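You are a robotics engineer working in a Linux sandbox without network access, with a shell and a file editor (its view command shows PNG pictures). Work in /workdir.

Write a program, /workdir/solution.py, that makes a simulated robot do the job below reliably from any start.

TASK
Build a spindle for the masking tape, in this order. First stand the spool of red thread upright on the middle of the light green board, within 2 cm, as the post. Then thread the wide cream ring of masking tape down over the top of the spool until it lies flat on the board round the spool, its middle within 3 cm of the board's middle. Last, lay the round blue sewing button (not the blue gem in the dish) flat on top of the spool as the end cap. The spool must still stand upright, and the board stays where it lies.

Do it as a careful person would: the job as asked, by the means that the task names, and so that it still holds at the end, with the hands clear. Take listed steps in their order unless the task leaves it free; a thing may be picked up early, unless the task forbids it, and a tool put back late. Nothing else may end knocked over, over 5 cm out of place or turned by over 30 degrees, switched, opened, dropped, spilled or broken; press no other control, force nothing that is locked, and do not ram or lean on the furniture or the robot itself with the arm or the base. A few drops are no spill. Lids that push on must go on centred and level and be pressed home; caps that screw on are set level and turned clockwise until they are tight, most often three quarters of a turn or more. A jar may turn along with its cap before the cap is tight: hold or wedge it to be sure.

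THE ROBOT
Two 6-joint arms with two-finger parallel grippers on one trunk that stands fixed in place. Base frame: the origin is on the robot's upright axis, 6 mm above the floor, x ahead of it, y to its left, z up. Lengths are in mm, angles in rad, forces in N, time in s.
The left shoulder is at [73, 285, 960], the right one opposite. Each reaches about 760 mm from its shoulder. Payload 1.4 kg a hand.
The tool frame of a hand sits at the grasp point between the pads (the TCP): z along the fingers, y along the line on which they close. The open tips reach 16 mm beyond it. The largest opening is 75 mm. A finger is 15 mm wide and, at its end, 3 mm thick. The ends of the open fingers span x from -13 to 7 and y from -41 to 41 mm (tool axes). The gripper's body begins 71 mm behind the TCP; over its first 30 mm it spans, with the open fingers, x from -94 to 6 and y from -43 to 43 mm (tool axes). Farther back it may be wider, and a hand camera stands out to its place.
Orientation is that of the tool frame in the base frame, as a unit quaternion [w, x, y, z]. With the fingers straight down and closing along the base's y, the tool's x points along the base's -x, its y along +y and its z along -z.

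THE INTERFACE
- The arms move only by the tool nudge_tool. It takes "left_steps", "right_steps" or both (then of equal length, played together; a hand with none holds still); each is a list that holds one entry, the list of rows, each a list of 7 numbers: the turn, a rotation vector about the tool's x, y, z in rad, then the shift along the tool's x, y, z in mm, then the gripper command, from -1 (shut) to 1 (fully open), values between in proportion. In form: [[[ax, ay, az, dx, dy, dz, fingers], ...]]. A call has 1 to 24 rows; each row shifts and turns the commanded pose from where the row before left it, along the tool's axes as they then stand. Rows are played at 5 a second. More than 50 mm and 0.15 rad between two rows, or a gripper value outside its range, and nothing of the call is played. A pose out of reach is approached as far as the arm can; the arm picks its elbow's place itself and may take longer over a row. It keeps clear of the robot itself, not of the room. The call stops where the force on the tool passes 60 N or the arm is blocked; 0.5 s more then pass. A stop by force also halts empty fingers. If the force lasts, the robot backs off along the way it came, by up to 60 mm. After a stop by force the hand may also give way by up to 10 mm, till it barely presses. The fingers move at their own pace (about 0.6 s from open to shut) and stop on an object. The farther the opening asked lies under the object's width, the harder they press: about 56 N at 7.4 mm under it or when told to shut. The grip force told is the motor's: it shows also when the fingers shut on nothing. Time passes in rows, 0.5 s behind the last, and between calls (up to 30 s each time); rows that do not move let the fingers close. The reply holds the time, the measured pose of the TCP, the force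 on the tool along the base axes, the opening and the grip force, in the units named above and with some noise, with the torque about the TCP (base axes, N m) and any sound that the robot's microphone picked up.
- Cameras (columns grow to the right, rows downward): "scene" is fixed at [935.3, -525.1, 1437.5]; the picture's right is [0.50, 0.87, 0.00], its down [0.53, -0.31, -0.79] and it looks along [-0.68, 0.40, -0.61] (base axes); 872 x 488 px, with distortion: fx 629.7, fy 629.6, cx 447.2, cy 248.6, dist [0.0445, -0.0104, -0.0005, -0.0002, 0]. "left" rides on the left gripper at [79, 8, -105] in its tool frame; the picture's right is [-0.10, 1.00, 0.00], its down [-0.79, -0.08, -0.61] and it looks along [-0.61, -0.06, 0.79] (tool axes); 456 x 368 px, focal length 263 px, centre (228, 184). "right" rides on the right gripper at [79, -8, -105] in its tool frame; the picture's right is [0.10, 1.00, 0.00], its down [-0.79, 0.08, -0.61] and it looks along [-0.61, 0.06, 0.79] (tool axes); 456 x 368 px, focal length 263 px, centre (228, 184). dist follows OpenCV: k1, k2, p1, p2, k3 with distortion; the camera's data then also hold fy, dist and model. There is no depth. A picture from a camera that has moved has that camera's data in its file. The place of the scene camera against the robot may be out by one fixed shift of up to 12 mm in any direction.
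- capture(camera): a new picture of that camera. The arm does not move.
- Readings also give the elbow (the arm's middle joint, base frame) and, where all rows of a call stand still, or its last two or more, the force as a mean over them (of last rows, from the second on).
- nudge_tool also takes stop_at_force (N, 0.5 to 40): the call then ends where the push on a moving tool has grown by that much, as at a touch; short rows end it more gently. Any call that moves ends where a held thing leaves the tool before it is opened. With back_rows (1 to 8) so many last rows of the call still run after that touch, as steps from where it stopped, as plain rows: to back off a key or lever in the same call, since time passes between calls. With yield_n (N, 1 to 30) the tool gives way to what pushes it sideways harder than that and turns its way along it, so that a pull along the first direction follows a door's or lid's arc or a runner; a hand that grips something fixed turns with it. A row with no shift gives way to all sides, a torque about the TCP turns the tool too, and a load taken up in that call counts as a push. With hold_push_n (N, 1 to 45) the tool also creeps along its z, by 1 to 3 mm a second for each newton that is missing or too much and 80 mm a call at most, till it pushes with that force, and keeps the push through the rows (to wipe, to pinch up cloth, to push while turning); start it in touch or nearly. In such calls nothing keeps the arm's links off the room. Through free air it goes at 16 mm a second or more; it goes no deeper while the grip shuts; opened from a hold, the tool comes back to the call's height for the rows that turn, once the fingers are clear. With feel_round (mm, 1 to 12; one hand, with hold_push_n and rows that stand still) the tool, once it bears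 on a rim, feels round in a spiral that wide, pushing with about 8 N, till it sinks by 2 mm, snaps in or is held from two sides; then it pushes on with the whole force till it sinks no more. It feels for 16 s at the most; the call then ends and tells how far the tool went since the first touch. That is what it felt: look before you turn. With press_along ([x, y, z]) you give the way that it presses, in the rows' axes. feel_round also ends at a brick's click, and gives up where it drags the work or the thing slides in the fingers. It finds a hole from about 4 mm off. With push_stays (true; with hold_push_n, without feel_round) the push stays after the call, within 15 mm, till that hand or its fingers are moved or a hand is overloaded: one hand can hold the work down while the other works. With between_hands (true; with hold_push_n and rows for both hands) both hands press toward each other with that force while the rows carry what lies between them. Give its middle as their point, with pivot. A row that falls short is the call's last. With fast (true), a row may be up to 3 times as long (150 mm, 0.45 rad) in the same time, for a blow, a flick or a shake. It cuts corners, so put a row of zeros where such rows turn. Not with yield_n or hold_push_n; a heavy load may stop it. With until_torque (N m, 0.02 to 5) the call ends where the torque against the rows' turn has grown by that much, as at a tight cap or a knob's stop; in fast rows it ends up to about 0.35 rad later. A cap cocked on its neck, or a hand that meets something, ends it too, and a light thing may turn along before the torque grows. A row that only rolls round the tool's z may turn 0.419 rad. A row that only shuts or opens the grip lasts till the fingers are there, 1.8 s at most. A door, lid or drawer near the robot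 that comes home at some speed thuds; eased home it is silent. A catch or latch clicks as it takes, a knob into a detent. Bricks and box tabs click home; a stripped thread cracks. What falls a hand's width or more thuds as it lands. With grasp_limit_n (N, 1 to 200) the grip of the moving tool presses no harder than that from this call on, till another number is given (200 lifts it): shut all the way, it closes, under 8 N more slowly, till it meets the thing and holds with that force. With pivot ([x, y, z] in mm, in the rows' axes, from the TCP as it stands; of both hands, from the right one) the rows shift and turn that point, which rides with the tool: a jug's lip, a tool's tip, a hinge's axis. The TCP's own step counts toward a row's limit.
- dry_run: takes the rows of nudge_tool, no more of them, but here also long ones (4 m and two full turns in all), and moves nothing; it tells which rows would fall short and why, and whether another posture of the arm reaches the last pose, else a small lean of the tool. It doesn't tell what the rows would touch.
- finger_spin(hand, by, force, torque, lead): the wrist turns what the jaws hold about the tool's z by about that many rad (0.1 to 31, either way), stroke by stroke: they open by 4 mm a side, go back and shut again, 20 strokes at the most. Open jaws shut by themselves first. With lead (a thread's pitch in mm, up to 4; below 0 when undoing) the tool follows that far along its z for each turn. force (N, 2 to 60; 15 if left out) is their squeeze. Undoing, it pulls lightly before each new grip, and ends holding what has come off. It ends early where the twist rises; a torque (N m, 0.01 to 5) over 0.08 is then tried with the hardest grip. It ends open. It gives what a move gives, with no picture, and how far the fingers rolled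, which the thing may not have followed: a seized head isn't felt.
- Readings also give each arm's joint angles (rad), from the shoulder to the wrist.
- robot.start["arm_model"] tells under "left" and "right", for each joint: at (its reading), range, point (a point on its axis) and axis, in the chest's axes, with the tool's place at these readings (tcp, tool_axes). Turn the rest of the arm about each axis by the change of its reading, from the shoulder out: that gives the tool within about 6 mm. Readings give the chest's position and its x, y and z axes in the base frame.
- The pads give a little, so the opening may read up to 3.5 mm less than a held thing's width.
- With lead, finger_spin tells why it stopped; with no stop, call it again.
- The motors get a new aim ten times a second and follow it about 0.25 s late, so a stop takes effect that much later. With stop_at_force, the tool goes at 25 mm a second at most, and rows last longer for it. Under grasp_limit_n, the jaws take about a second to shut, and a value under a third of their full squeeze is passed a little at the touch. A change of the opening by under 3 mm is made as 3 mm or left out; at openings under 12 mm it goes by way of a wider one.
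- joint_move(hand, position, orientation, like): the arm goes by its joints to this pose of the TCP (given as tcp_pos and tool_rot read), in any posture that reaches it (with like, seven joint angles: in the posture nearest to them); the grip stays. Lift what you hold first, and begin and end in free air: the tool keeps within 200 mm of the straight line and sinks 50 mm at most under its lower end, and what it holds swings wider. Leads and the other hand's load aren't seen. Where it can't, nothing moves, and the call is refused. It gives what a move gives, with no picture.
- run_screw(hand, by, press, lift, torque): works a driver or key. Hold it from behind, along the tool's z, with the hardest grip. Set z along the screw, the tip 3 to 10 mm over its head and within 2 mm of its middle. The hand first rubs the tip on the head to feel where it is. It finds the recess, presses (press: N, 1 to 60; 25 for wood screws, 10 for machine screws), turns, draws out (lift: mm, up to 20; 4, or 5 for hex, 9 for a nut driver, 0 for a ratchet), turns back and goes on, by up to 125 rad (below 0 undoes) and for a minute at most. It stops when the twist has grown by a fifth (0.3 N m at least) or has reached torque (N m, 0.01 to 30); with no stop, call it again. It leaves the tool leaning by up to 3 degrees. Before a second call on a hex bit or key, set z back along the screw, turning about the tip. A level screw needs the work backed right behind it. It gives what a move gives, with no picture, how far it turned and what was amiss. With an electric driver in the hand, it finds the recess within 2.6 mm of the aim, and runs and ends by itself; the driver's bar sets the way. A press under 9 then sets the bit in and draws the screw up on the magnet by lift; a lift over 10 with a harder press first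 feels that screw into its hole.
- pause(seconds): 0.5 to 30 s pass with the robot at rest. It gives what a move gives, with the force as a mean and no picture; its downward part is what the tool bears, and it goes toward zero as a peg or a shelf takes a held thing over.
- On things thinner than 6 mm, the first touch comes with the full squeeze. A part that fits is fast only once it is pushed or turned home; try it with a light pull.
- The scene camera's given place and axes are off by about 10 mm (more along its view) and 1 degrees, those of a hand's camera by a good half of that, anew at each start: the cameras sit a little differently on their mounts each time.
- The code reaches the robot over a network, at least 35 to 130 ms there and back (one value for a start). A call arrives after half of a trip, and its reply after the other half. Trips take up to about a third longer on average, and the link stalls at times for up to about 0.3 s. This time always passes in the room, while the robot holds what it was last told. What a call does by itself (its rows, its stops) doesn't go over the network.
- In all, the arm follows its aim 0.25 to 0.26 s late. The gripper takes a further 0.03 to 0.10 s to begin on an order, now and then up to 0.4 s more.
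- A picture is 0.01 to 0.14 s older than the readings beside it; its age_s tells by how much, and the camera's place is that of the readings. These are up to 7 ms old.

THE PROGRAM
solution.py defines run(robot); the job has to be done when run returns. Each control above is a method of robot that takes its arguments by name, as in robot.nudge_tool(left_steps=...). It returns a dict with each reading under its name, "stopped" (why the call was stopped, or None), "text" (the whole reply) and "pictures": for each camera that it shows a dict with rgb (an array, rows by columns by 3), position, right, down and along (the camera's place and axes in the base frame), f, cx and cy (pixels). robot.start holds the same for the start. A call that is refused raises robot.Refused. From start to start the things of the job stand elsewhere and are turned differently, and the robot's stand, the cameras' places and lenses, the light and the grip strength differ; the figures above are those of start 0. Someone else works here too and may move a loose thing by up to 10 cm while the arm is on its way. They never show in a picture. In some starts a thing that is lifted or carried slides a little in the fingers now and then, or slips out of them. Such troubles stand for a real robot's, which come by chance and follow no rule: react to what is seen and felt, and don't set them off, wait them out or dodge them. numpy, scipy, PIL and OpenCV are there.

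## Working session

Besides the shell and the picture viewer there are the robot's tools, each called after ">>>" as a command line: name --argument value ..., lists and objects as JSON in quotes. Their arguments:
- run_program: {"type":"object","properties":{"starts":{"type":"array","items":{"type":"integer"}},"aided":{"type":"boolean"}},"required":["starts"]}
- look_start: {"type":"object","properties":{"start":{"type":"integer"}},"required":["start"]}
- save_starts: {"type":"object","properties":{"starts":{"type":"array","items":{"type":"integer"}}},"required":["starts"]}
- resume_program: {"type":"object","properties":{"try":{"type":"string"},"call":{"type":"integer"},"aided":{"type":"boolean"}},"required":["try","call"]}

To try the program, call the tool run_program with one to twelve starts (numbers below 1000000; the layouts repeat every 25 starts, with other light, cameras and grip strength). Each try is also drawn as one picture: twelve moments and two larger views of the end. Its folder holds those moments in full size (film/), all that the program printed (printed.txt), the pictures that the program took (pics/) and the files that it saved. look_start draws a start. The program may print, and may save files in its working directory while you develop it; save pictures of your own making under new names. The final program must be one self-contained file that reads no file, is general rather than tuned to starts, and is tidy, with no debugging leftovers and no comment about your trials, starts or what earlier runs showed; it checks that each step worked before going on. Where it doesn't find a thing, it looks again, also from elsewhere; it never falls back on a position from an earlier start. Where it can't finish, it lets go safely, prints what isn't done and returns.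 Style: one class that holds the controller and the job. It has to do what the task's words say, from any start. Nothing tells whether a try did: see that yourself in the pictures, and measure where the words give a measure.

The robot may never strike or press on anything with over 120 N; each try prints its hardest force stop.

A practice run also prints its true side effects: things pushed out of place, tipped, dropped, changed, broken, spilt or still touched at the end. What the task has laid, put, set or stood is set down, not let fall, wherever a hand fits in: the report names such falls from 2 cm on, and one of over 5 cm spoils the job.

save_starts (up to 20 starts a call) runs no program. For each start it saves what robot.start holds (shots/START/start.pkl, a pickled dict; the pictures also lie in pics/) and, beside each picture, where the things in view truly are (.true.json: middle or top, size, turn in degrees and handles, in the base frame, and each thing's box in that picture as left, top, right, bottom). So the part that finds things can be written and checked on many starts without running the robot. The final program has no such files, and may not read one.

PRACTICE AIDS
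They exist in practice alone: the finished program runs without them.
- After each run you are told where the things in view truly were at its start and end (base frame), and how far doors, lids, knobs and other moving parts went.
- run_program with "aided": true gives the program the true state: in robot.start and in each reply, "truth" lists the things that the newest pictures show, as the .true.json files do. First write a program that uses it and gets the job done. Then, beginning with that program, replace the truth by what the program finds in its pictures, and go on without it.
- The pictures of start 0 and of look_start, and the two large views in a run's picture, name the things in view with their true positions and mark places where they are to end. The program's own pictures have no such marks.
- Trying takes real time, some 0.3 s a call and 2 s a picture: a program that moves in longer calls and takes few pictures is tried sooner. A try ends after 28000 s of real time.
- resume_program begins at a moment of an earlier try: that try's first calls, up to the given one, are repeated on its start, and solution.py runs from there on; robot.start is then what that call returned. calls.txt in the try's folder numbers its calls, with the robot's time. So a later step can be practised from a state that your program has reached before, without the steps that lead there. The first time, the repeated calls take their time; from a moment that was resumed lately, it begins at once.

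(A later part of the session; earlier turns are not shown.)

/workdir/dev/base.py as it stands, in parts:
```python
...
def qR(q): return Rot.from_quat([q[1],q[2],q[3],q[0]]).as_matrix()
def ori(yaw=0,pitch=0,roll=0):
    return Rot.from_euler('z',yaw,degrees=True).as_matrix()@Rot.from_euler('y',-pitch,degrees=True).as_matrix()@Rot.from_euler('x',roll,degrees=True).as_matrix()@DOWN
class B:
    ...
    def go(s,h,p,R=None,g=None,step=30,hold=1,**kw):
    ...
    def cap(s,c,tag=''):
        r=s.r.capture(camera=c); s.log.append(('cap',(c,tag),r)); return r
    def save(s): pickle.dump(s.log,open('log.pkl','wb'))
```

>>> run_program --starts '[0]' --aided true

```text
start 0: the program ran to its end; ended at 64 s after 75 calls; force stops 0; side effects: none; picture: runs/002_start0/film.png
truly, at the start (base frame, mm): thread spool middle [489.0, -284.0, 795.0], turned -103.0 degrees; small green backdrop board middle [415.0, -32.0, 776.0], turned 91.0 degrees; masking tape middle [388.0, -383.0, 786.0], turned -162.0 degrees; button middle [399.0, 258.0, 776.0], turned -50.0 degrees; spoon middle [635.0, -27.0, 783.0], turned -86.0 degrees
truly, at the end (base frame, mm): thread spool middle [489.0, -284.0, 795.0], turned -103.0 degrees; small green backdrop board middle [415.0, -32.0, 776.0], turned 91.0 degrees; masking tape middle [388.0, -383.0, 786.0], turned -162.0 degrees; button middle [399.0, 258.0, 776.0], turned -50.0 degrees; spoon middle [635.0, -27.0, 783.0], turned -86.0 degrees; soaking bowl middle [712.0, 138.0, 804.0], turned -94.0 degrees
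 [] 20.9
left cmd [415. -32. 976.] err [-122.6   38.6  -15.4] [ -4.5  -7.  -20. ] F [0.4, -1.3, 0.8] w 74.9 None [] 23.0
left cmd [375. -32. 976.] err [-119.8   51.9  -22.8] [ -3.9  -5.6 -19.9] F [2.7, -3.1, 1.6] w 74.9 None [] 24.9
left cmd [415. -72. 976.] err [-136.3   44.6  -13.2] [ -4.5  -6.  -19.7] F [-2.7, 6.9, -2.2] w 74.9 None [] 26.6
left cmd [415.   8. 976.] err [-107.8   36.2  -22.2] [ -3.4  -5.6 -19.4] F [3.5, -2.8, 0.8] w 74.9 None [] 28.5
left cmd [300. 300. 980.] err [ -4.8  58.2 -46. ] [ -4.4  -6.2 -19.7] F [-1.2, -1.0, -0.3] w 74.9 None [] 31.6
right cmd [415. -32. 976.] err [-23.4 -47.    0.2] [ 0.8 -0.5  0.1] F [-6.4, -3.7, -2.7] w 74.9 None [] 35.6
right cmd [455. -32. 976.] err [-61.  -46.4  -0.4] [ 0.7 -0.5  0. ] F [-5.3, -4.6, -2.4] w 74.9 None [] 36.5
right cmd [415. -32. 976.] err [-59.4 -47.   -5.3] [0.2 0.5 0.1] F [5.1, 2.1, 1.4] w 74.9 None [] 37.8
right cmd [415.  28. 976.] err [-60.4 -47.3  -1. ] [ 0.8 -0.3  0.1] F [-5.2, -5.0, -3.3] w 74.9 None [] 39.1
right cmd [415. -32. 976.] err [-60.9 -47.4  -4.9] [ 0.1  0.5 -0.3] F [4.8, 2.6, 1.8] w 74.9 None [] 40.4
right cmd [415. -92. 976.] err [-59.9 -47.2  -5.7] [ 0.1  0.5 -0.2] F [2.5, 2.9, 0.5] w 74.9 None [] 41.7
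right cmd [415. -32. 976.] err [-59.6 -48.3  -3.2] [ 0.7 -0.5  0.1] F [-4.5, -3.9, -2.2] w 74.9 None [] 43.0
right cmd [415. -32. 926.] err [-58.2 -46.3   0.4] [ 0.7 -0.5  0.1] F [1.0, 0.8, 2.0] w 74.9 None [] 44.3
right cmd [415. -32. 976.] err [-57.4 -45.9  -2.7] [ 0.8 -0.5  0. ] F [-4.8, -3.1, -1.6] w 74.9 None [] 45.6
right cmd [ 415.  -32. 1026.] err [-57.2 -46.3 -27.7] [ 0.9 -0.7  0. ] F [3.3, 1.7, 1.3] w 74.9 None [] 46.9
right cmd [415. -32. 976.] err [-56.5 -45.3 -32.9] [0.3 0.1 0. ] F [4.6, 2.2, 1.0] w 74.9 None [] 48.2
right cmd [415. -32. 976.] err [-58.4 -48.2 -27.4] [ 0.6 -0.8 -0.7] F [-0.7, -1.3, 0.1] w 74.9 None [] 50.1
right cmd [415. -32. 976.] err [-58.3 -46.5 -32.1] [-0.  -0.1  0.6] F [3.7, 2.8, 0.6] w 74.9 None [] 52.8
right cmd [415. -32. 976.] err [-57.2 -46.8 -29.6] [ 0.3 -0.6 -0.4] F [2.0, 1.3, 1.0] w 74.9 None [] 56.5
right cmd [415. -32. 976.] err [-59.5 -47.2 -27. ] [ 3.5 -7.  23.9] F [-1.0, -0.5, -0.3] w 74.9 None [] 58.4
right cmd [375. -32. 976.] err [-55.1 -63.6 -36.6] [ 3.6 -5.5 23.2] F [3.5, 2.0, 0.6] w 74.9 None [] 60.3
right cmd [415. -72. 976.] err [-46.8 -44.5 -31.3] [ 3.2 -6.8 22.6] F [-4.4, -1.4, -1.4] w 74.9 None [] 62.0
right cmd [415.   8. 976.] err [-77.1 -52.6 -28.3] [ 3.9 -6.4 23.2] F [-2.8, -3.9, -0.9] w 74.9 None [] 63.9
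```

```bash
cd /workdir; ls runs/002_start0 runs/002_start0/*/ | head -40; cut -c1-260 runs/002_start0/printed.txt | head -70; head -8 runs/002_start0/calls.txt | cut -c1-300
```

```text
runs/002_start0:
calls.txt
film
film.png
log.pkl
pics
printed.txt
solution.py

runs/002_start0/film/:
00_0s.png
01_6s.png
02_11s.png
03_16s.png
04_23s.png
05_28s.png
06_42s.png
07_47s.png
08_53s.png
09_58s.png
10_64s.png
11_64s.png

runs/002_start0/pics/:
000_left.json
000_left.png
000_right.json
000_right.png
000_scene.json
000_scene.png
002_left.json
002_left.png
004_left.json
004_left.png
006_left.json
006_left.png
008_left.json
008_left.png
011_left.json
011_left.png
[{'name': 'thread spool', 'centre': [489.0, -284.0, 795.0], 'size': [28.0, 28.0, 43.0], 'yaw': -103.0, 'tilt': 0, 'foot_top_z': [774.0, 817.0]}, {'name': 'small green backdrop board', 'centre': [415.0, -32.0, 776.0], 'size': [300.0, 170.0, 4.0], 'yaw': 91.0, '
left cmd [375. -32. 976.] err [-51.7  17.8  -1. ] [-0.9 -0.5 -0.1] F [-8.0, 8.4, -4.7] w 74.9 None [] 1.2
t: 1.2
left_tcp_pos: [323.3, -14.2, 975.0]
left_tool_rot: [0.004, 0.001, 1.0, -0.008]
left_force: [-8.0, 8.4, -4.7]
left_moment: [-0.03, -0.04, 0.06]
left_grip_width: 74.9
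left_finger_force: 0.1
left_joint angles: [0.794, 0.695, 0.0, 0.908, 1.524, 1.566, 0.792]
left_elbow: [192.0, 165.1, 1163.1]
left hand out of reach, approached as far as the arm can: row 3 (row 3: joint 4 at its end (1 is at the shoulder); short by 28.0 mm and 0.0 rad)
right_tcp_pos: [201.4, -520.4, 972.8]
right_tool_rot: [-0.003, 0.001, 1.0, -0.007]
right_force: [-0.2, -0.3, 0.4]
right_moment: [-0.01, 0.0, 0.01]
right_grip_width: 74.9
right_finger_force: 0.0
right_joint angles: [-0.864, 0.054, 0.0, 1.798, 1.281, 1.583, -0.862]
right_elbow: [82.0, -326.0, 1224.1]
left joints allow a turn about the tool's z of: [0.0, -1.222]
chest position: [0.1, -0.1, 960.1]
chest axes: [[1.0, 0.0, 0.0], [0.0, 1.0, 0.0], [0.0, 0.0, 1.0]]
dict_keys(['stopped', 'text', 't', 'left_tcp_pos', 'left_tool_rot', 'left_force', 'left_moment', 'left_grip_width', 'left_finger_force', 'left_joint angles', 'left_elbow', 'left hand out of reach, approached as far as the arm can', 'right_tcp_pos', 'right_tool
taken
dict_keys(['stopped', 'text', 'taken', 'truth', 'pictures'])
left cmd [415. -32. 976.] err [-85.9  17.2  -1.6] [-1.1 -0.7 -0.1] F [5.1, -4.9, 3.5] w 74.9 None [] 2.2
left cmd [455. -32. 976.] err [-123.3   19.    -2.3] [-1.1 -0.6 -0.1] F [-5.4, 4.3, -2.1] w 74.9 None [] 3.1
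left cmd [415. -32. 976.] err [-121.8   19.4   -7.6] [-0.5  0.1 -0.2] F [3.9, -4.2, 2.6] w 74.9 None [] 4.4
left cmd [415.  28. 976.] err [-122.8   16.7   -7.7] [-0.5  0.   0.1] F [6.4, -6.0, 2.8] w 74.9 None [] 5.7
left cmd [415. -32. 976.] err [-122.1   19.4   -2.7] [-1.1 -0.6 -0.2] F [-4.8, 4.8, -2.5] w 74.9 None [] 7.0
left cmd [415. -92. 976.] err [-121.3   42.1   -0.8] [-1.6 -0.8 -0.2] F [-4.0, 6.2, -3.7] w 74.9 None [] 8.1
left cmd [415. -32. 976.] err [-121.9   38.    -7.8] [-0.7 -0.3  0. ] F [5.8, -7.1, 3.3] w 74.9 None [] 9.4
left cmd [415. -32. 926.] err [-121.3   37.6   -4. ] [-1.1 -0.6  0. ] F [-1.2, 1.2, 0.3] w 74.9 None [] 10.7
left cmd [415. -32. 976.] err [-123.2   40.8  -12.6] [-0.5  0.   0. ] F [-0.4, 0.1, -2.1] w 74.9 None [] 12.0
left cmd [ 415.  -32. 1026.] err [-124.8   41.7  -20.7] [-1.1 -0.7 -0.1] F [-1.3, 0.3, -2.4] w 74.9 None [] 13.1
left cmd [415. -32. 976.] err [-123.7   40.9  -20.9] [-1.  -0.3 -0.1] F [3.3, -3.7, 1.9] w 74.9 None [] 14.4
left cmd [415. -32. 976.] err [-122.8   39.3  -19.1] [-0.9 -0.5 -0.7] F [2.7, -3.4, 2.0] w 74.9 None [] 16.3
left cmd [415. -32. 976.] err [-123.    39.8  -15.7] [-1.6 -1.1  0.2] F [-3.6, 5.6, -2.2] w 74.9 None [] 19.0
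left cmd [415. -32. 976.] err [-121.3   39.7  -14.9] [-1.7 -1.1  0.4] F [-0.4, 0.2, 0.2] w 74.9 None [] 20.9
left cmd [415. -32. 976.] err [-122.6   38.6  -15.4] [ -4.5  -7.  -20. ] F [0.4, -1.3, 0.8] w 74.9 None [] 23.0
left cmd [375. -32. 976.] err [-119.8   51.9  -22.8] [ -3.9  -5.6 -19.9] F [2.7, -3.1, 1.6] w 74.9 None [] 24.9
left cmd [415. -72. 976.] err [-136.3   44.6  -13.2] [ -4.5  -6.  -19.7] F [-2.7, 6.9, -2.2] w 74.9 None [] 26.6
left cmd [415.   8. 976.] err [-107.8   36.2  -22.2] [ -3.4  -5.6 -19.4] F [3.5, -2.8, 0.8] w 74.9 None [] 28.5
left cmd [300. 300. 980.] err [ -4.8  58.2 -46. ] [ -4.4  -6.2 -19.7] F [-1.2, -1.0, -0.3] w 74.9 None [] 31.6
right cmd [415. -32. 976.] err [-23.4 -47.    0.2] [ 0.8 -0.5  0.1] F [-6.4, -3.7, -2.7] w 74.9 None [] 35.6
right cmd [455. -32. 976.] err [-61.  -46.4  -0.4] [ 0.7 -0.5  0. ] F [-5.3, -4.6, -2.4] w 74.9 None [] 36.5
right cmd [415. -32. 976.] err [-59.4 -47.   -5.3] [0.2 0.5 0.1] F [5.1, 2.1, 1.4] w 74.9 None [] 37.8
right cmd [415.  28. 976.] err [-60.4 -47.3  -1. ] [ 0.8 -0.3  0.1] F [-5.2, -5.0, -3.3] w 74.9 None [] 39.1
right cmd [415. -32. 976.] err [-60.9 -47.4  -4.9] [ 0.1  0.5 -0.3] F [4.8, 2.6, 1.8] w 74.9 None [] 40.4
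right cmd [415. -92. 976.] err [-59.9 -47.2  -5.7] [ 0.1  0.5 -0.2] F [2.5, 2.9, 0.5] w 74.9 None [] 41.7
right cmd [415. -32. 976.] err [-59.6 -48.3  -3.2] [ 0.7 -0.5  0.1] F [-4.5, -3.9, -2.2] w 74.9 None [] 43.0
right cmd [415. -32. 926.] err [-58.2 -46.3   0.4] [ 0.7 -0.5  0.1] F [1.0, 0.8, 2.0] w 74.9 None [] 44.3
right cmd [415. -32. 976.] err [-57.4 -45.9  -2.7] [ 0.8 -0.5  0. ] F [-4.8, -3.1, -1.6] w 74.9 None [] 45.6
right cmd [ 415.  -32. 1026.] err [-57.2 -46.3 -27.7] [ 0.9 -0.7  0. ] F [3.3, 1.7, 1.3] w 74.9 None [] 46.9
right cmd [415. -32. 976.] err [-56.5 -45.3 -32.9] [0.3 0.1 0. ] F [4.6, 2.2, 1.0] w 74.9 None [] 48.2
right cmd [415. -32. 976.] err [-58.4 -48.2 -27.4] [ 0.6 -0.8 -0.7] F [-0.7, -1.3, 0.1] w 74.9 None [] 50.1
right cmd [415. -32. 976.] err [-58.3 -46.5 -32.1] [-0.  -0.1  0.6] F [3.7, 2.8, 0.6] w 74.9 None [] 52.8
right cmd [415. -32. 976.] err [-57.2 -46.8 -29.6] [ 0.3 -0.6 -0.4] F [2.0, 1.3, 1.0] w 74.9 None [] 56.5
right cmd [415. -32. 976.] err [-59.5 -47.2 -27. ] [ 3.5 -7.  23.9] F [-1.0, -0.5, -0.3] w 74.9 None [] 58.4
right cmd [375. -32. 976.] err [-55.1 -63.6 -36.6] [ 3.6 -5.5 23.2] F [3.5, 2.0, 0.6] w 74.9 None [] 60.3
right cmd [415. -72. 976.] err [-46.8 -44.5 -31.3] [ 3.2 -6.8 22.6] F [-4.4, -1.4, -1.4] w 74.9 None [] 62.0
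right cmd [415.   8. 976.] err [-77.1 -52.6 -28.3] [ 3.9 -6.4 23.2] F [-2.8, -3.9, -0.9] w 74.9 None [] 63.9
1 1.2 s nudge_tool
2 1.3 s capture
3 2.2 s nudge_tool
4 2.3 s capture
5 3.1 s nudge_tool
6 3.2 s capture
7 4.4 s nudge_tool
8 4.5 s capture
```

View /workdir/runs/002_start0/film.png

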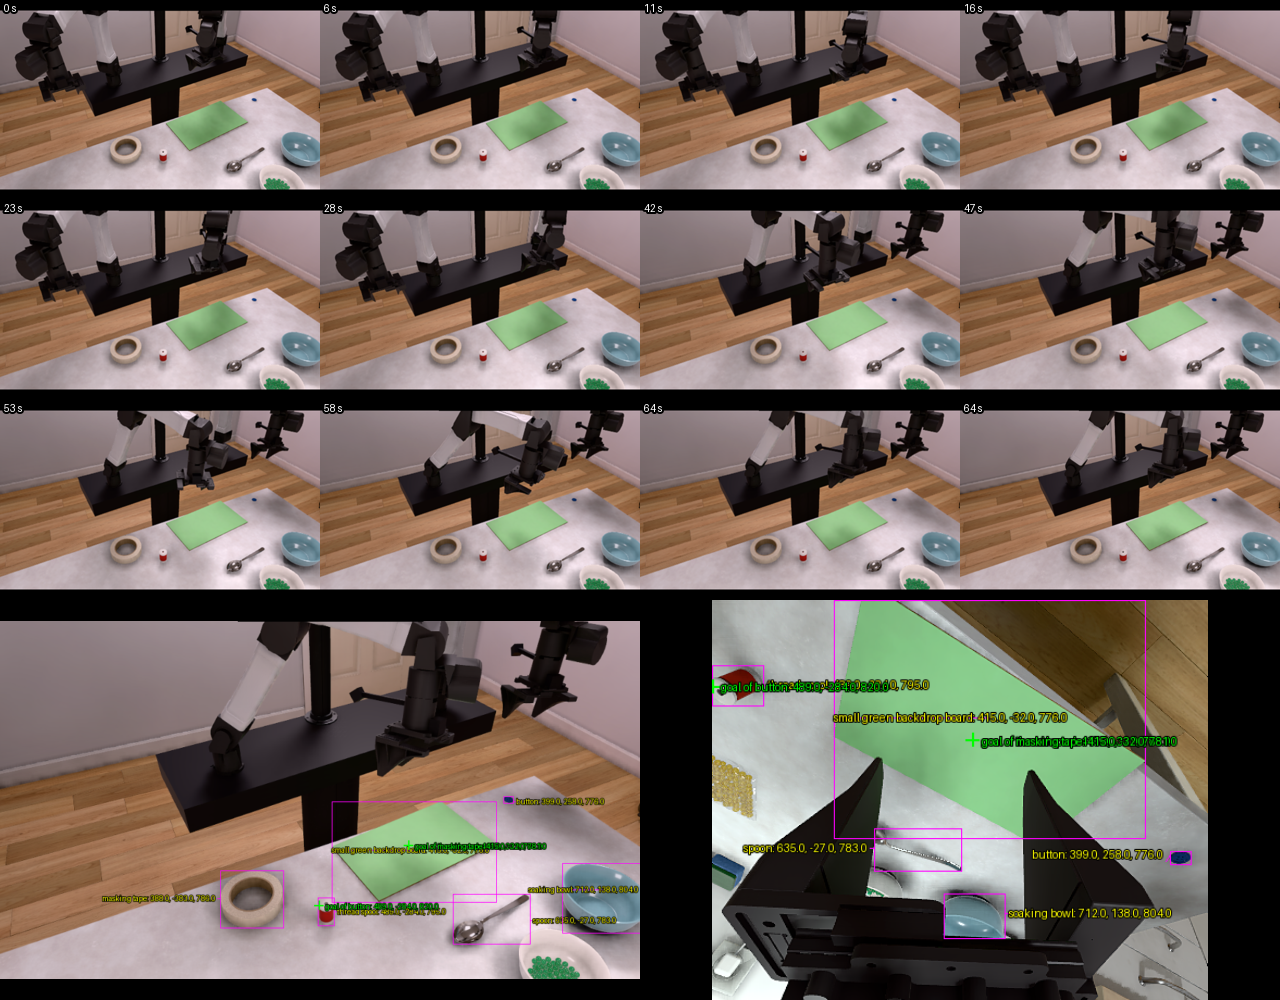

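```bash
cd /workdir; cat > dev/mont.py <<'E'
import sys
from PIL import Image,ImageDraw
# usage: mont.py out cols scale files...
out,cols,sc=sys.argv[1],int(sys.argv[2]),float(sys.argv[3]); fs=sys.argv[4:]
ims=[Image.open(f).convert('RGB') for f in fs]
ims=[i.resize((int(i.width*sc),int(i.height*sc)),Image.BICUBIC) for i in ims]
w=max(i.width for i in ims);h=max(i.height for i in ims)
W=Image.new('RGB',(w*cols,h*((len(ims)+cols-1)//cols)))
for k,(i,f) in enumerate(zip(ims,fs)):
    ImageDraw.Draw(i).text((3,3),f[-28:],fill=(255,255,0)); W.paste(i,(w*(k%cols),h*(k//cols)))
W.save(out)
E
ls runs/002_start0/pics/*.png | tr '\n' ' ' | sed 's#runs/002_start0/pics/##g'; cd runs/002_start0/pics; python3 ../../../dev/mont.py /tmp/a.png 2 1.5 002_left.png 017_left.png 041_right.png 055_right.png
```

```text
000_left.png 000_right.png 000_scene.png 002_left.png 004_left.png 006_left.png 008_left.png 011_left.png 013_left.png 015_left.png 017_left.png 019_left.png 022_left.png 024_left.png 026_left.png 029_left.png 031_left.png 033_left.png 036_left.png 038_left.png 040_left.png 043_left.png 047_right.png 049_right.png 051_right.png 053_right.png 055_right.png 058_right.png 060_right.png 062_right.png 064_right.png 067_right.png 069_right.png 071_right.png 074_right.png 076_right.png 079_right.png 081_right.png 083_right.png 086_right.png Traceback (most recent call last):
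  File "/workdir/runs/002_start0/pics/../../../dev/mont.py", line 5, in <module>
    ims=[Image.open(f).convert('RGB') for f in fs]
         ~~~~~~~~~~^^^
    fp = builtins.open(filename, "rb")
FileNotFoundError: [Errno 2] No such file or directory: '041_right.png'
```

```bash
cd /workdir/runs/002_start0/pics; python3 ../../../dev/mont.py /tmp/a.png 2 1.5 002_left.png 017_left.png 047_right.png 062_right.png
```

```text
(no output)
```

View /tmp/a.png

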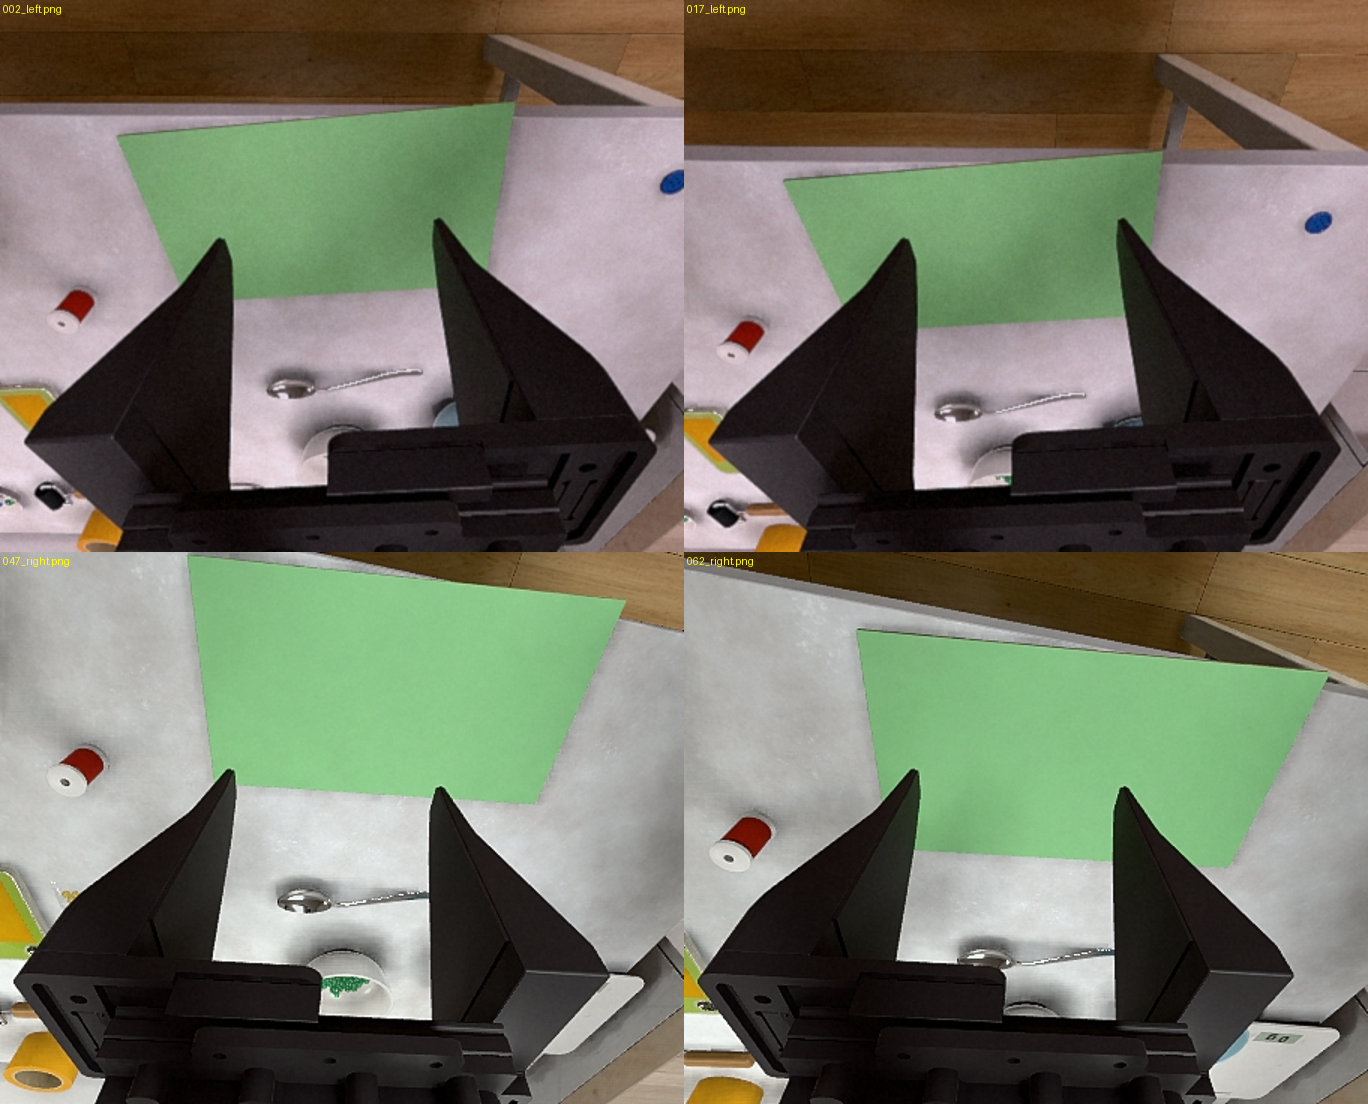

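```bash
cd /workdir; cat > dev/kin.py <<'E'
import numpy as np
from scipy.spatial.transform import Rotation as Rot
J=[0,1,3,4,5,6]
class Kin:
    def __init__(s,m,chest):
        s.at=np.array(m['at'])[J]; s.ax=np.array(m['axis'])[J]; s.ax/=np.linalg.norm(s.ax,axis=1)[:,None]
        s.pt=np.array(m['point'])[J]+chest; s.rng=np.array(m['range'])[J]
        s.tcp=np.array(m['tcp'])+chest; s.R=Rot.from_matrix(np.array(m['tool_axes']).T).as_matrix()
    def fk(s,q,jac=False):
        R=np.eye(3);t=np.zeros(3);A=[];P=[]
        for a,p,d in zip(s.ax,s.pt,q-s.at):
            A.append(R@a);P.append(R@p+t)
            Q=Rot.from_rotvec(a*d).as_matrix()
            t=R@(p-Q@p)+t; R=R@Q
        p=R@s.tcp+t
        if jac:
            A=np.array(A);P=np.array(P)
            return p,R@s.R,np.vstack([np.cross(A,p-P).T,A.T])
        return p,R@s.R
E
cat > dev/vis.py <<'E'
import numpy as np, cv2
from scipy.spatial.transform import Rotation as Rot
from scipy.optimize import least_squares
from scipy import ndimage as ndi
def camR(p): return Rot.from_matrix(np.array([p['right'],p['down'],p['along']]).T).as_matrix()
def green_edges(rgb):
    f=cv2.GaussianBlur(rgb.astype(np.float32),(0,0),0.8)
    g=(f[...,1]-0.5*(f[...,0]+f[...,2]))/(f.sum(2)/3+10)
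    m=((g>0.2)&(f[...,1]>60)&(f[...,1]>1.15*f[...,0])).astype(np.uint8)
    n,l,st,_=cv2.connectedComponentsWithStats(m)
    keep=np.isin(l,[i for i in range(1,n) if st[i,4]>1500]).astype(np.uint8)
    cs,_=cv2.findContours(keep,cv2.RETR_EXTERNAL,cv2.CHAIN_APPROX_NONE)
    if not cs: return np.zeros((0,2))
    P=np.vstack([c[:,0] for c in cs]).astype(float)
    sm=cv2.GaussianBlur(keep.astype(np.float32),(0,0),2.5)
    gy,gx=np.gradient(sm)
    N=-np.stack([ndi.map_coordinates(a,P.T[::-1],order=1) for a in(gx,gy)],1); N/=np.linalg.norm(N,axis=1)[:,None]+1e-9
    H,W=m.shape
    ok=(P[:,0]>6)&(P[:,0]<W-7)&(P[:,1]>6)&(P[:,1]<H-7); P=P[ok];N=N[ok]
    s=np.arange(-4,5.01,0.25)
    Q=P[:,None]+s[None,:,None]*N[:,None]
    G=f[...,1]-0.5*(f[...,0]+f[...,2])
    pr=ndi.map_coordinates(G,[Q[...,1],Q[...,0]],order=1)
    lum=ndi.map_coordinates(f.mean(2),[Q[...,1],Q[...,0]],order=1)
    a=pr[:,:4].mean(1);b=pr[:,-6:].mean(1)
    u=(pr-b[:,None])/(a-b+1e-6)[:,None]
    k=np.argmax(u<0.5,1); k=np.clip(k,1,None); i=np.arange(len(k))
    d=s[k-1]+0.25*(u[i,k-1]-0.5)/(u[i,k-1]-u[i,k]+1e-9)
    ok=(lum[:,-4:].mean(1)>0.42*lum[:,:4].mean(1))&(a-b>12)
    return (P+d[:,None]*N)[ok]
def board_pose(pic,c,yaw,size=(300,170),off=0.5):
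    E=green_edges(pic['rgb']); R0=camR(pic); p0=np.array(pic['position'])
    rays=np.c_[(E+off-[pic['cx'],pic['cy']])/pic['f'],np.ones(len(E))]
    Rb=Rot.from_euler('z',yaw,degrees=True).as_matrix()
    C=np.array([[1,1,0],[-1,1,0],[-1,-1,0],[1,-1,0]])*[size[0]/2,size[1]/2,0]@Rb.T+c
    def dist(x):
        R=Rot.from_rotvec(x[:3]).as_matrix()@R0; Cc=(C-p0-x[3:])@R
        n=np.cross(Cc,np.roll(Cc,-1,0)); n/=np.linalg.norm(n[:,:2],axis=1)[:,None]
        n*=np.sign(n@Cc.mean(0))[:,None]
        return -(rays@n.T)*pic['f']
    x=np.zeros(6)
    for sc,pw in((20,1),(8,.3),(3,.1),(1,.01),(.5,.01)):
        r=least_squares(lambda x:np.r_[dist(x).max(1),pw*x[:3]*57,pw*x[3:]/3],x,loss='cauchy',f_scale=sc,x_scale=[.01]*3+[3]*3); x=r.x
    D=dist(x); e=D.max(1); inl=abs(e)<1
    cnt=np.bincount(D.argmax(1)[inl],minlength=4)
    return p0+x[3:],Rot.from_rotvec(x[:3]).as_matrix()@R0,x,cnt,e[inl].std(),inl.mean()
E
cat > dev/an1.py <<'E'
import sys,pickle; sys.path.insert(0,'dev')
from vis import *; from kin import *; from base import qR
np.set_printoptions(suppress=True,precision=2,linewidth=200)
L=pickle.load(open(sys.argv[1]+'/log.pkl','rb'))
st=L[0][2]; T={t['name']:t for t in st['truth']}; b=T['small green backdrop board']
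c=np.array(b['centre'])+[0,0,2]
last=st
for k,a,r in L:
    if k=='go': last=r
    if k=='cap' and a[0]!='scene':
        h=a[0]; pic=r['pictures'][h]
        p,R,x,cnt,sd,fr=board_pose(pic,c,b['yaw'])
        tp=np.array(last[h+'_tcp_pos']);tR=qR(last[h+'_tool_rot'])
        K=Kin(st['arm_model'][h],np.array(st['chest position'])); q=np.array(last[h+'_joint angles'])[J]
        dR=Rot.from_rotvec(x[:3]).as_matrix()
        tcp_true=p+dR@(tp-pic['position'])
        print(h[0],tp,'rot(tool)',np.degrees(tR.T@x[:3]),'dcam',x[3:].round(1),'dtcp',(tcp_true-tp).round(1),cnt,round(sd,2),round(fr,2),'fk',(K.fk(q)[0]-tp).round(1), (tR.T@(pic['position']-tp)).round(1))
E
python3 dev/an1.py runs/002_start0
```

```text
l [323.3 -14.2 975. ] rot(tool) [-0.29  0.86 -1.92] dcam [3.5 4.3 3.1] dtcp [2.2 7.4 1.9] [259  97 133 109] 0.1 1.0 fk [ 0.2  0.2 -0.6] [  79.2    7.7 -104.8]
l [329.1 -14.8 974.4] rot(tool) [-0.4   0.99 -1.88] dcam [3.4 4.2 2.8] dtcp [1.8 7.5 1.3] [238 102 133 114] 0.1 1.0 fk [0.5 0.2 0.1] [  79.7    8.  -104.8]
l [331.7 -13.  973.7] rot(tool) [-0.4   0.91 -1.9 ] dcam [3.5 3.9 2.9] dtcp [2.  7.3 1.5] [228 104 133 117] 0.09 1.0 fk [ 0.6  0.2 -0.4] [  79.7    7.6 -104.9]
l [293.2 -12.6 968.4] rot(tool) [-0.53  0.97 -2.15] dcam [4.8 4.9 2.6] dtcp [3.2 8.8 1.2] [251  74 136  76] 0.11 1.0 fk [0.3 0.  0.1] [  79.1    8.  -105. ]
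l [292.2  44.7 968.3] rot(tool) [-0.34  1.01 -1.95] dcam [3.4 4.1 2.9] dtcp [1.8 7.4 1.5] [246  92 121 105] 0.1 1.0 fk [ 0.  -0.2  0.5] [  79.8    8.2 -105.1]
l [292.9 -12.6 973.3] rot(tool) [-0.46  0.92 -2.16] dcam [5.2 4.7 3.1] dtcp [3.7 8.5 1.7] [248  75 136  81] 0.11 1.0 fk [ 0.6 -0.1 -0.1] [  79.4    8.1 -104.7]
l [293.7 -49.9 975.2] rot(tool) [-0.54  0.88 -2.11] dcam [5.4 5.3 2.5] dtcp [4.1 9.2 1.1] [252  55 135 101] 0.09 1.0 fk [-0.5 -0.4  0.6] [  79.8    7.9 -104.9]
l [293.1   6.  968.2] rot(tool) [-0.38  1.01 -2.02] dcam [4.1 4.8 2.7] dtcp [2.5 8.3 1.3] [249  80 136  61] 0.1 1.0 fk [ 0.2 -0.2 -0.2] [  79.7    8.5 -104.5]
l [293.7   5.6 922. ] rot(tool) [-0.4   0.99 -1.92] dcam [3.9 4.9 2.7] dtcp [2.3 8.2 1.2] [283  79 140  62] 0.11 1.0 fk [ 0.5 -0.2 -0.2] [  79.5    8.1 -104.9]
l [291.8   8.8 963.4] rot(tool) [-0.33  0.95 -1.9 ] dcam [3.8 4.2 2.7] dtcp [2.3 7.4 1.4] [252  80 137  59] 0.11 1.0 fk [0.2 0.1 0.2] [  79.5    8.3 -104.8]
l [ 290.2    9.7 1005.3] rot(tool) [-0.37  0.87 -1.99] dcam [3.3 4.5 2.6] dtcp [2.  7.9 1.3] [226  81 134  62] 0.12 1.0 fk [ 0.  -0.1  0.2] [  79.2    8.3 -104.7]
l [291.3   8.9 955.1] rot(tool) [-0.41  0.96 -1.92] dcam [3.7 4.6 2.3] dtcp [2.1 8.  0.9] [256  78 137  59] 0.09 1.0 fk [-0.4 -0.5  0.4] [  79.7    8.  -105. ]
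l [292.2   7.3 956.9] rot(tool) [-0.89  0.6  -1.84] dcam [3.  5.  2.2] dtcp [0.2 8.2 1.2] [268 136 165  83] 0.1 1.0 fk [0.1 0.  0.3] [  79.4    7.9 -105. ]
l [292.    7.8 960.3] rot(tool) [ 0.11  1.05 -2.18] dcam [4.7 4.7 3. ] dtcp [4.7 7.9 1.5] [183  42 138 117] 0.09 1.0 fk [-0.  -0.2 -0.1] [  79.5    8.3 -105. ]
l [293.7   7.7 961.1] rot(tool) [ 0.61  0.89 -2.18] dcam [3.8 4.8 2.2] dtcp [4.7 6.9 1. ] [181  93 129  91] 0.09 1.0 fk [-0.3 -0.4 -0. ] [  79.7    8.  -104.9]
l [292.4   6.6 960.6] rot(tool) [ 0.11  0.72 -1.99] dcam [4.4 3.5 2.6] dtcp [4.1 6.2 1.6] [184  28 120 119] 0.1 1.0 fk [-0.  -0.5 -0.1] [  79.3    8.1 -104.9]
l [255.2  19.9 953.2] rot(tool) [-0.27  1.25 -1.83] dcam [3.6 6.4 2.5] dtcp [3.3 9.6 0. ] [233  54 153 102] 0.1 1.0 fk [ 0.3 -0.5  0.2] [  79.5    7.9 -104.8]
l [278.7 -27.4 962.8] rot(tool) [-0.12  1.14 -1.96] dcam [5.4 4.  3.1] dtcp [4.8 7.6 1.9] [231  37 148 109] 0.1 1.0 fk [ 0.3 -0.  -0.1] [  79.7    8.4 -104.5]
l [307.2  44.2 953.8] rot(tool) [ 0.08  0.92 -2.14] dcam [3.  5.3 2.4] dtcp [2.6 7.9 0.2] [226  67 134 135] 0.1 1.0 fk [-0.1 -0.5 -0.1] [  79.8    8.3 -104.7]
r [391.6 -79.  976.2] rot(tool) [-0.21  1.9  -0.35] dcam [ 2.3 -2.6 10.1] dtcp [-1.2 -1.7  7.5] [196 145 182 134] 0.08 1.0 fk [-0.2  0.5  0.2] [  79.6   -8.  -104.2]
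r [394.  -78.4 975.6] rot(tool) [-0.19  1.92 -0.45] dcam [ 1.9 -1.9 10. ] dtcp [-1.7 -0.9  7.4] [176 145 181 136] 0.08 1.0 fk [ 0.  -0.5  0.2] [  79.5   -8.5 -104.3]
r [355.6 -79.  970.7] rot(tool) [-0.03  2.07 -0.34] dcam [ 2.3 -2.4  9.7] dtcp [-1.6 -1.8  7. ] [195 101 151 118] 0.08 1.0 fk [-0.  -0.3  0.3] [  79.2   -8.3 -104.4]
r [354.6 -19.3 975. ] rot(tool) [ 0.27  2.   -0.36] dcam [ 3.  -2.5  9.1] dtcp [-0.7 -2.5  6.4] [179 134 143 109] 0.07 1.0 fk [ 0.1 -0.5  0.1] [  79.1   -8.4 -104.5]
r [354.1 -79.4 971.1] rot(tool) [ 0.01  2.06 -0.55] dcam [ 1.5 -0.8  9.8] dtcp [-2.4 -0.1  7.1] [191  99 149 118] 0.08 1.0 fk [-0.2  0.1  0.3] [  79.2   -8.7 -104.3]
r [ 355.1 -139.2  970.3] rot(tool) [-0.4   1.96 -0.57] dcam [ 0.7 -0.4 10.4] dtcp [-3.   1.1  7.9] [208 128 155 113] 0.09 1.0 fk [ 0.3 -0.3  0.5] [  79.1   -8.4 -104.4]
r [355.4 -80.3 972.8] rot(tool) [-0.07  1.95 -0.38] dcam [ 2.2 -2.  10.1] dtcp [-1.4 -1.4  7.5] [194 106 155 118] 0.1 1.0 fk [ 0.3 -0.4  0.2] [  79.    -8.3 -104.2]
r [356.8 -78.3 926.4] rot(tool) [-0.01  2.03 -0.36] dcam [ 2.4 -3.2 10. ] dtcp [-1.3 -2.6  7.3] [243 111 149 129] 0.09 1.0 fk [ 0.2 -0.1  0.5] [  79.5   -8.3 -104.3]
r [357.6 -77.9 973.3] rot(tool) [-0.06  1.93 -0.35] dcam [ 2.  -2.3  9.9] dtcp [-1.6 -1.7  7.2] [197 110 155 120] 0.09 1.0 fk [ 0.  -0.1  0. ] [  79.4   -8.5 -104.4]
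r [357.8 -78.3 998.3] rot(tool) [ 0.01  2.07 -0.36] dcam [ 1.9 -2.1 10.1] dtcp [-2.  -1.6  7.3] [177 109 157 115] 0.1 1.0 fk [ 0.3 -0.3  0.2] [  79.1   -8.1 -104.1]
r [358.5 -77.3 943.1] rot(tool) [-0.01  2.07 -0.37] dcam [ 2.3 -2.5  9.6] dtcp [-1.5 -1.9  6.8] [220 110 149 126] 0.09 1.0 fk [ 0.1 -0.   0.4] [  79.2   -8.5 -104.4]
r [356.6 -80.2 948.6] rot(tool) [-0.77  1.81 -0.3 ] dcam [ 1.4 -3.6  9.1] dtcp [-2.4 -3.7  6.7] [171 132 167  48] 0.07 1.0 fk [-0.4 -0.2 -0.3] [  79.4   -8.4 -104.3]
r [356.7 -78.5 943.9] rot(tool) [ 1.03  1.74 -0.67] dcam [ 2.2 -0.3  9.7] dtcp [-1.2  0.4  7.2] [171 107 206 125] 0.07 1.0 fk [ 0.1 -0.5 -0.2] [  79.1   -8.5 -104.4]
r [357.8 -78.8 946.4] rot(tool) [-1.48  1.29 -0.27] dcam [ 1.1 -4.4  7.2] dtcp [-2.7 -4.9  5.7] [145  69 158  86] 0.07 1.0 fk [ 0.3 -0.3  0.3] [  79.4   -8.5 -104.4]
r [355.5 -79.2 949. ] rot(tool) [-0.63  1.59 -0.49] dcam [ 2.9 -0.7  9.4] dtcp [-0.8 -0.3  7.8] [197 141 156  37] 0.08 1.0 fk [-0.  -0.3  0. ] [  79.4   -8.2 -104.2]
r [319.9 -95.6 939.4] rot(tool) [-0.42  2.12 -0.82] dcam [-2.3 -5.7  7. ] dtcp [-5.7 -4.9  3. ] [205 121 181  67] 0.06 1.0 fk [-0.2 -0.2 -0.1] [  79.4   -8.1 -104.3]
r [ 368.2 -116.5  944.7] rot(tool) [-0.93  1.43 -0.26] dcam [-0.4 -4.6  9.3] dtcp [-3.6 -3.2  7.9] [181 145 175  63] 0.06 1.0 fk [ 0.4 -0.4  0.4] [  79.4   -8.3 -104.4]
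r [337.9 -44.6 947.7] rot(tool) [-0.18  2.23 -0.86] dcam [ 0.7 -2.1  8. ] dtcp [-3.1 -2.9  4.2] [203 118 162  64] 0.06 1.0 fk [0.1 0.2 0.4] [  79.4   -8.4 -104.4]
```

```bash
cd /workdir; cat dev/base.py > solution.py; cat >> solution.py <<'E'
AX={'left':np.array([60,300.]),'right':np.array([60,-300.])}
def rad(h,p,extra=0,dy=0,roll=0):
    d=np.array(p[:2])-AX[h]; r=np.linalg.norm(d); yaw=np.degrees(np.arctan2(d[1],d[0]))
    for th in range(0,60):
        t=np.radians(th); w=np.array([r-20-240*np.sin(t),p[2]-960+240*np.cos(t)]); n=np.linalg.norm(w)
        if n<500:
            el=np.degrees(np.arctan2(w[1],w[0])-np.arccos(n/516))
            if el<th+6: break
    return ori(yaw+dy,th+extra,roll)
def run(robot):
    b=B(robot)
    T={t['name']:t for t in robot.start['truth']}
    c=np.array(T['small green backdrop board']['centre'])
    b.go('right',[250,-450,975],ori())
    def visit(h,p,**k):
        p=np.array(p,float); b.go(h,p,rad(h,p,**k)); b.cap(h)
    def back(h,p,d,z):
        u=np.array(p[:2])-AX[h]; u/=np.linalg.norm(u); return np.array([*(np.array(p[:2])-d*u),p[2]+z])
    for h in('left','right'):
        for d,z in[(100,150),(60,150),(20,150),(20,100),(60,100),(0,60),(0,110),(40,110)]: visit(h,back(h,c,d,z))
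        visit(h,back(h,c,60,130),extra=15); visit(h,back(h,c,60,130),roll=10); visit(h,back(h,c,60,130),dy=25); visit(h,back(h,c,60,130),dy=-25)
        for n in(['button'] if h=='left' else['thread spool','masking tape']):
            p=np.array(T[n]['centre']); p[2]=T[n]['foot_top_z'][1]
            for d,z in[(40,130),(0,90),(0,60),(0,40),(20,110)]: visit(h,back(h,p,d,z))
        p=[250,450 if h=='left' else -450,975]; b.go(h,p,rad(h,p))
    b.save()
E
```

```text
(no output)
```

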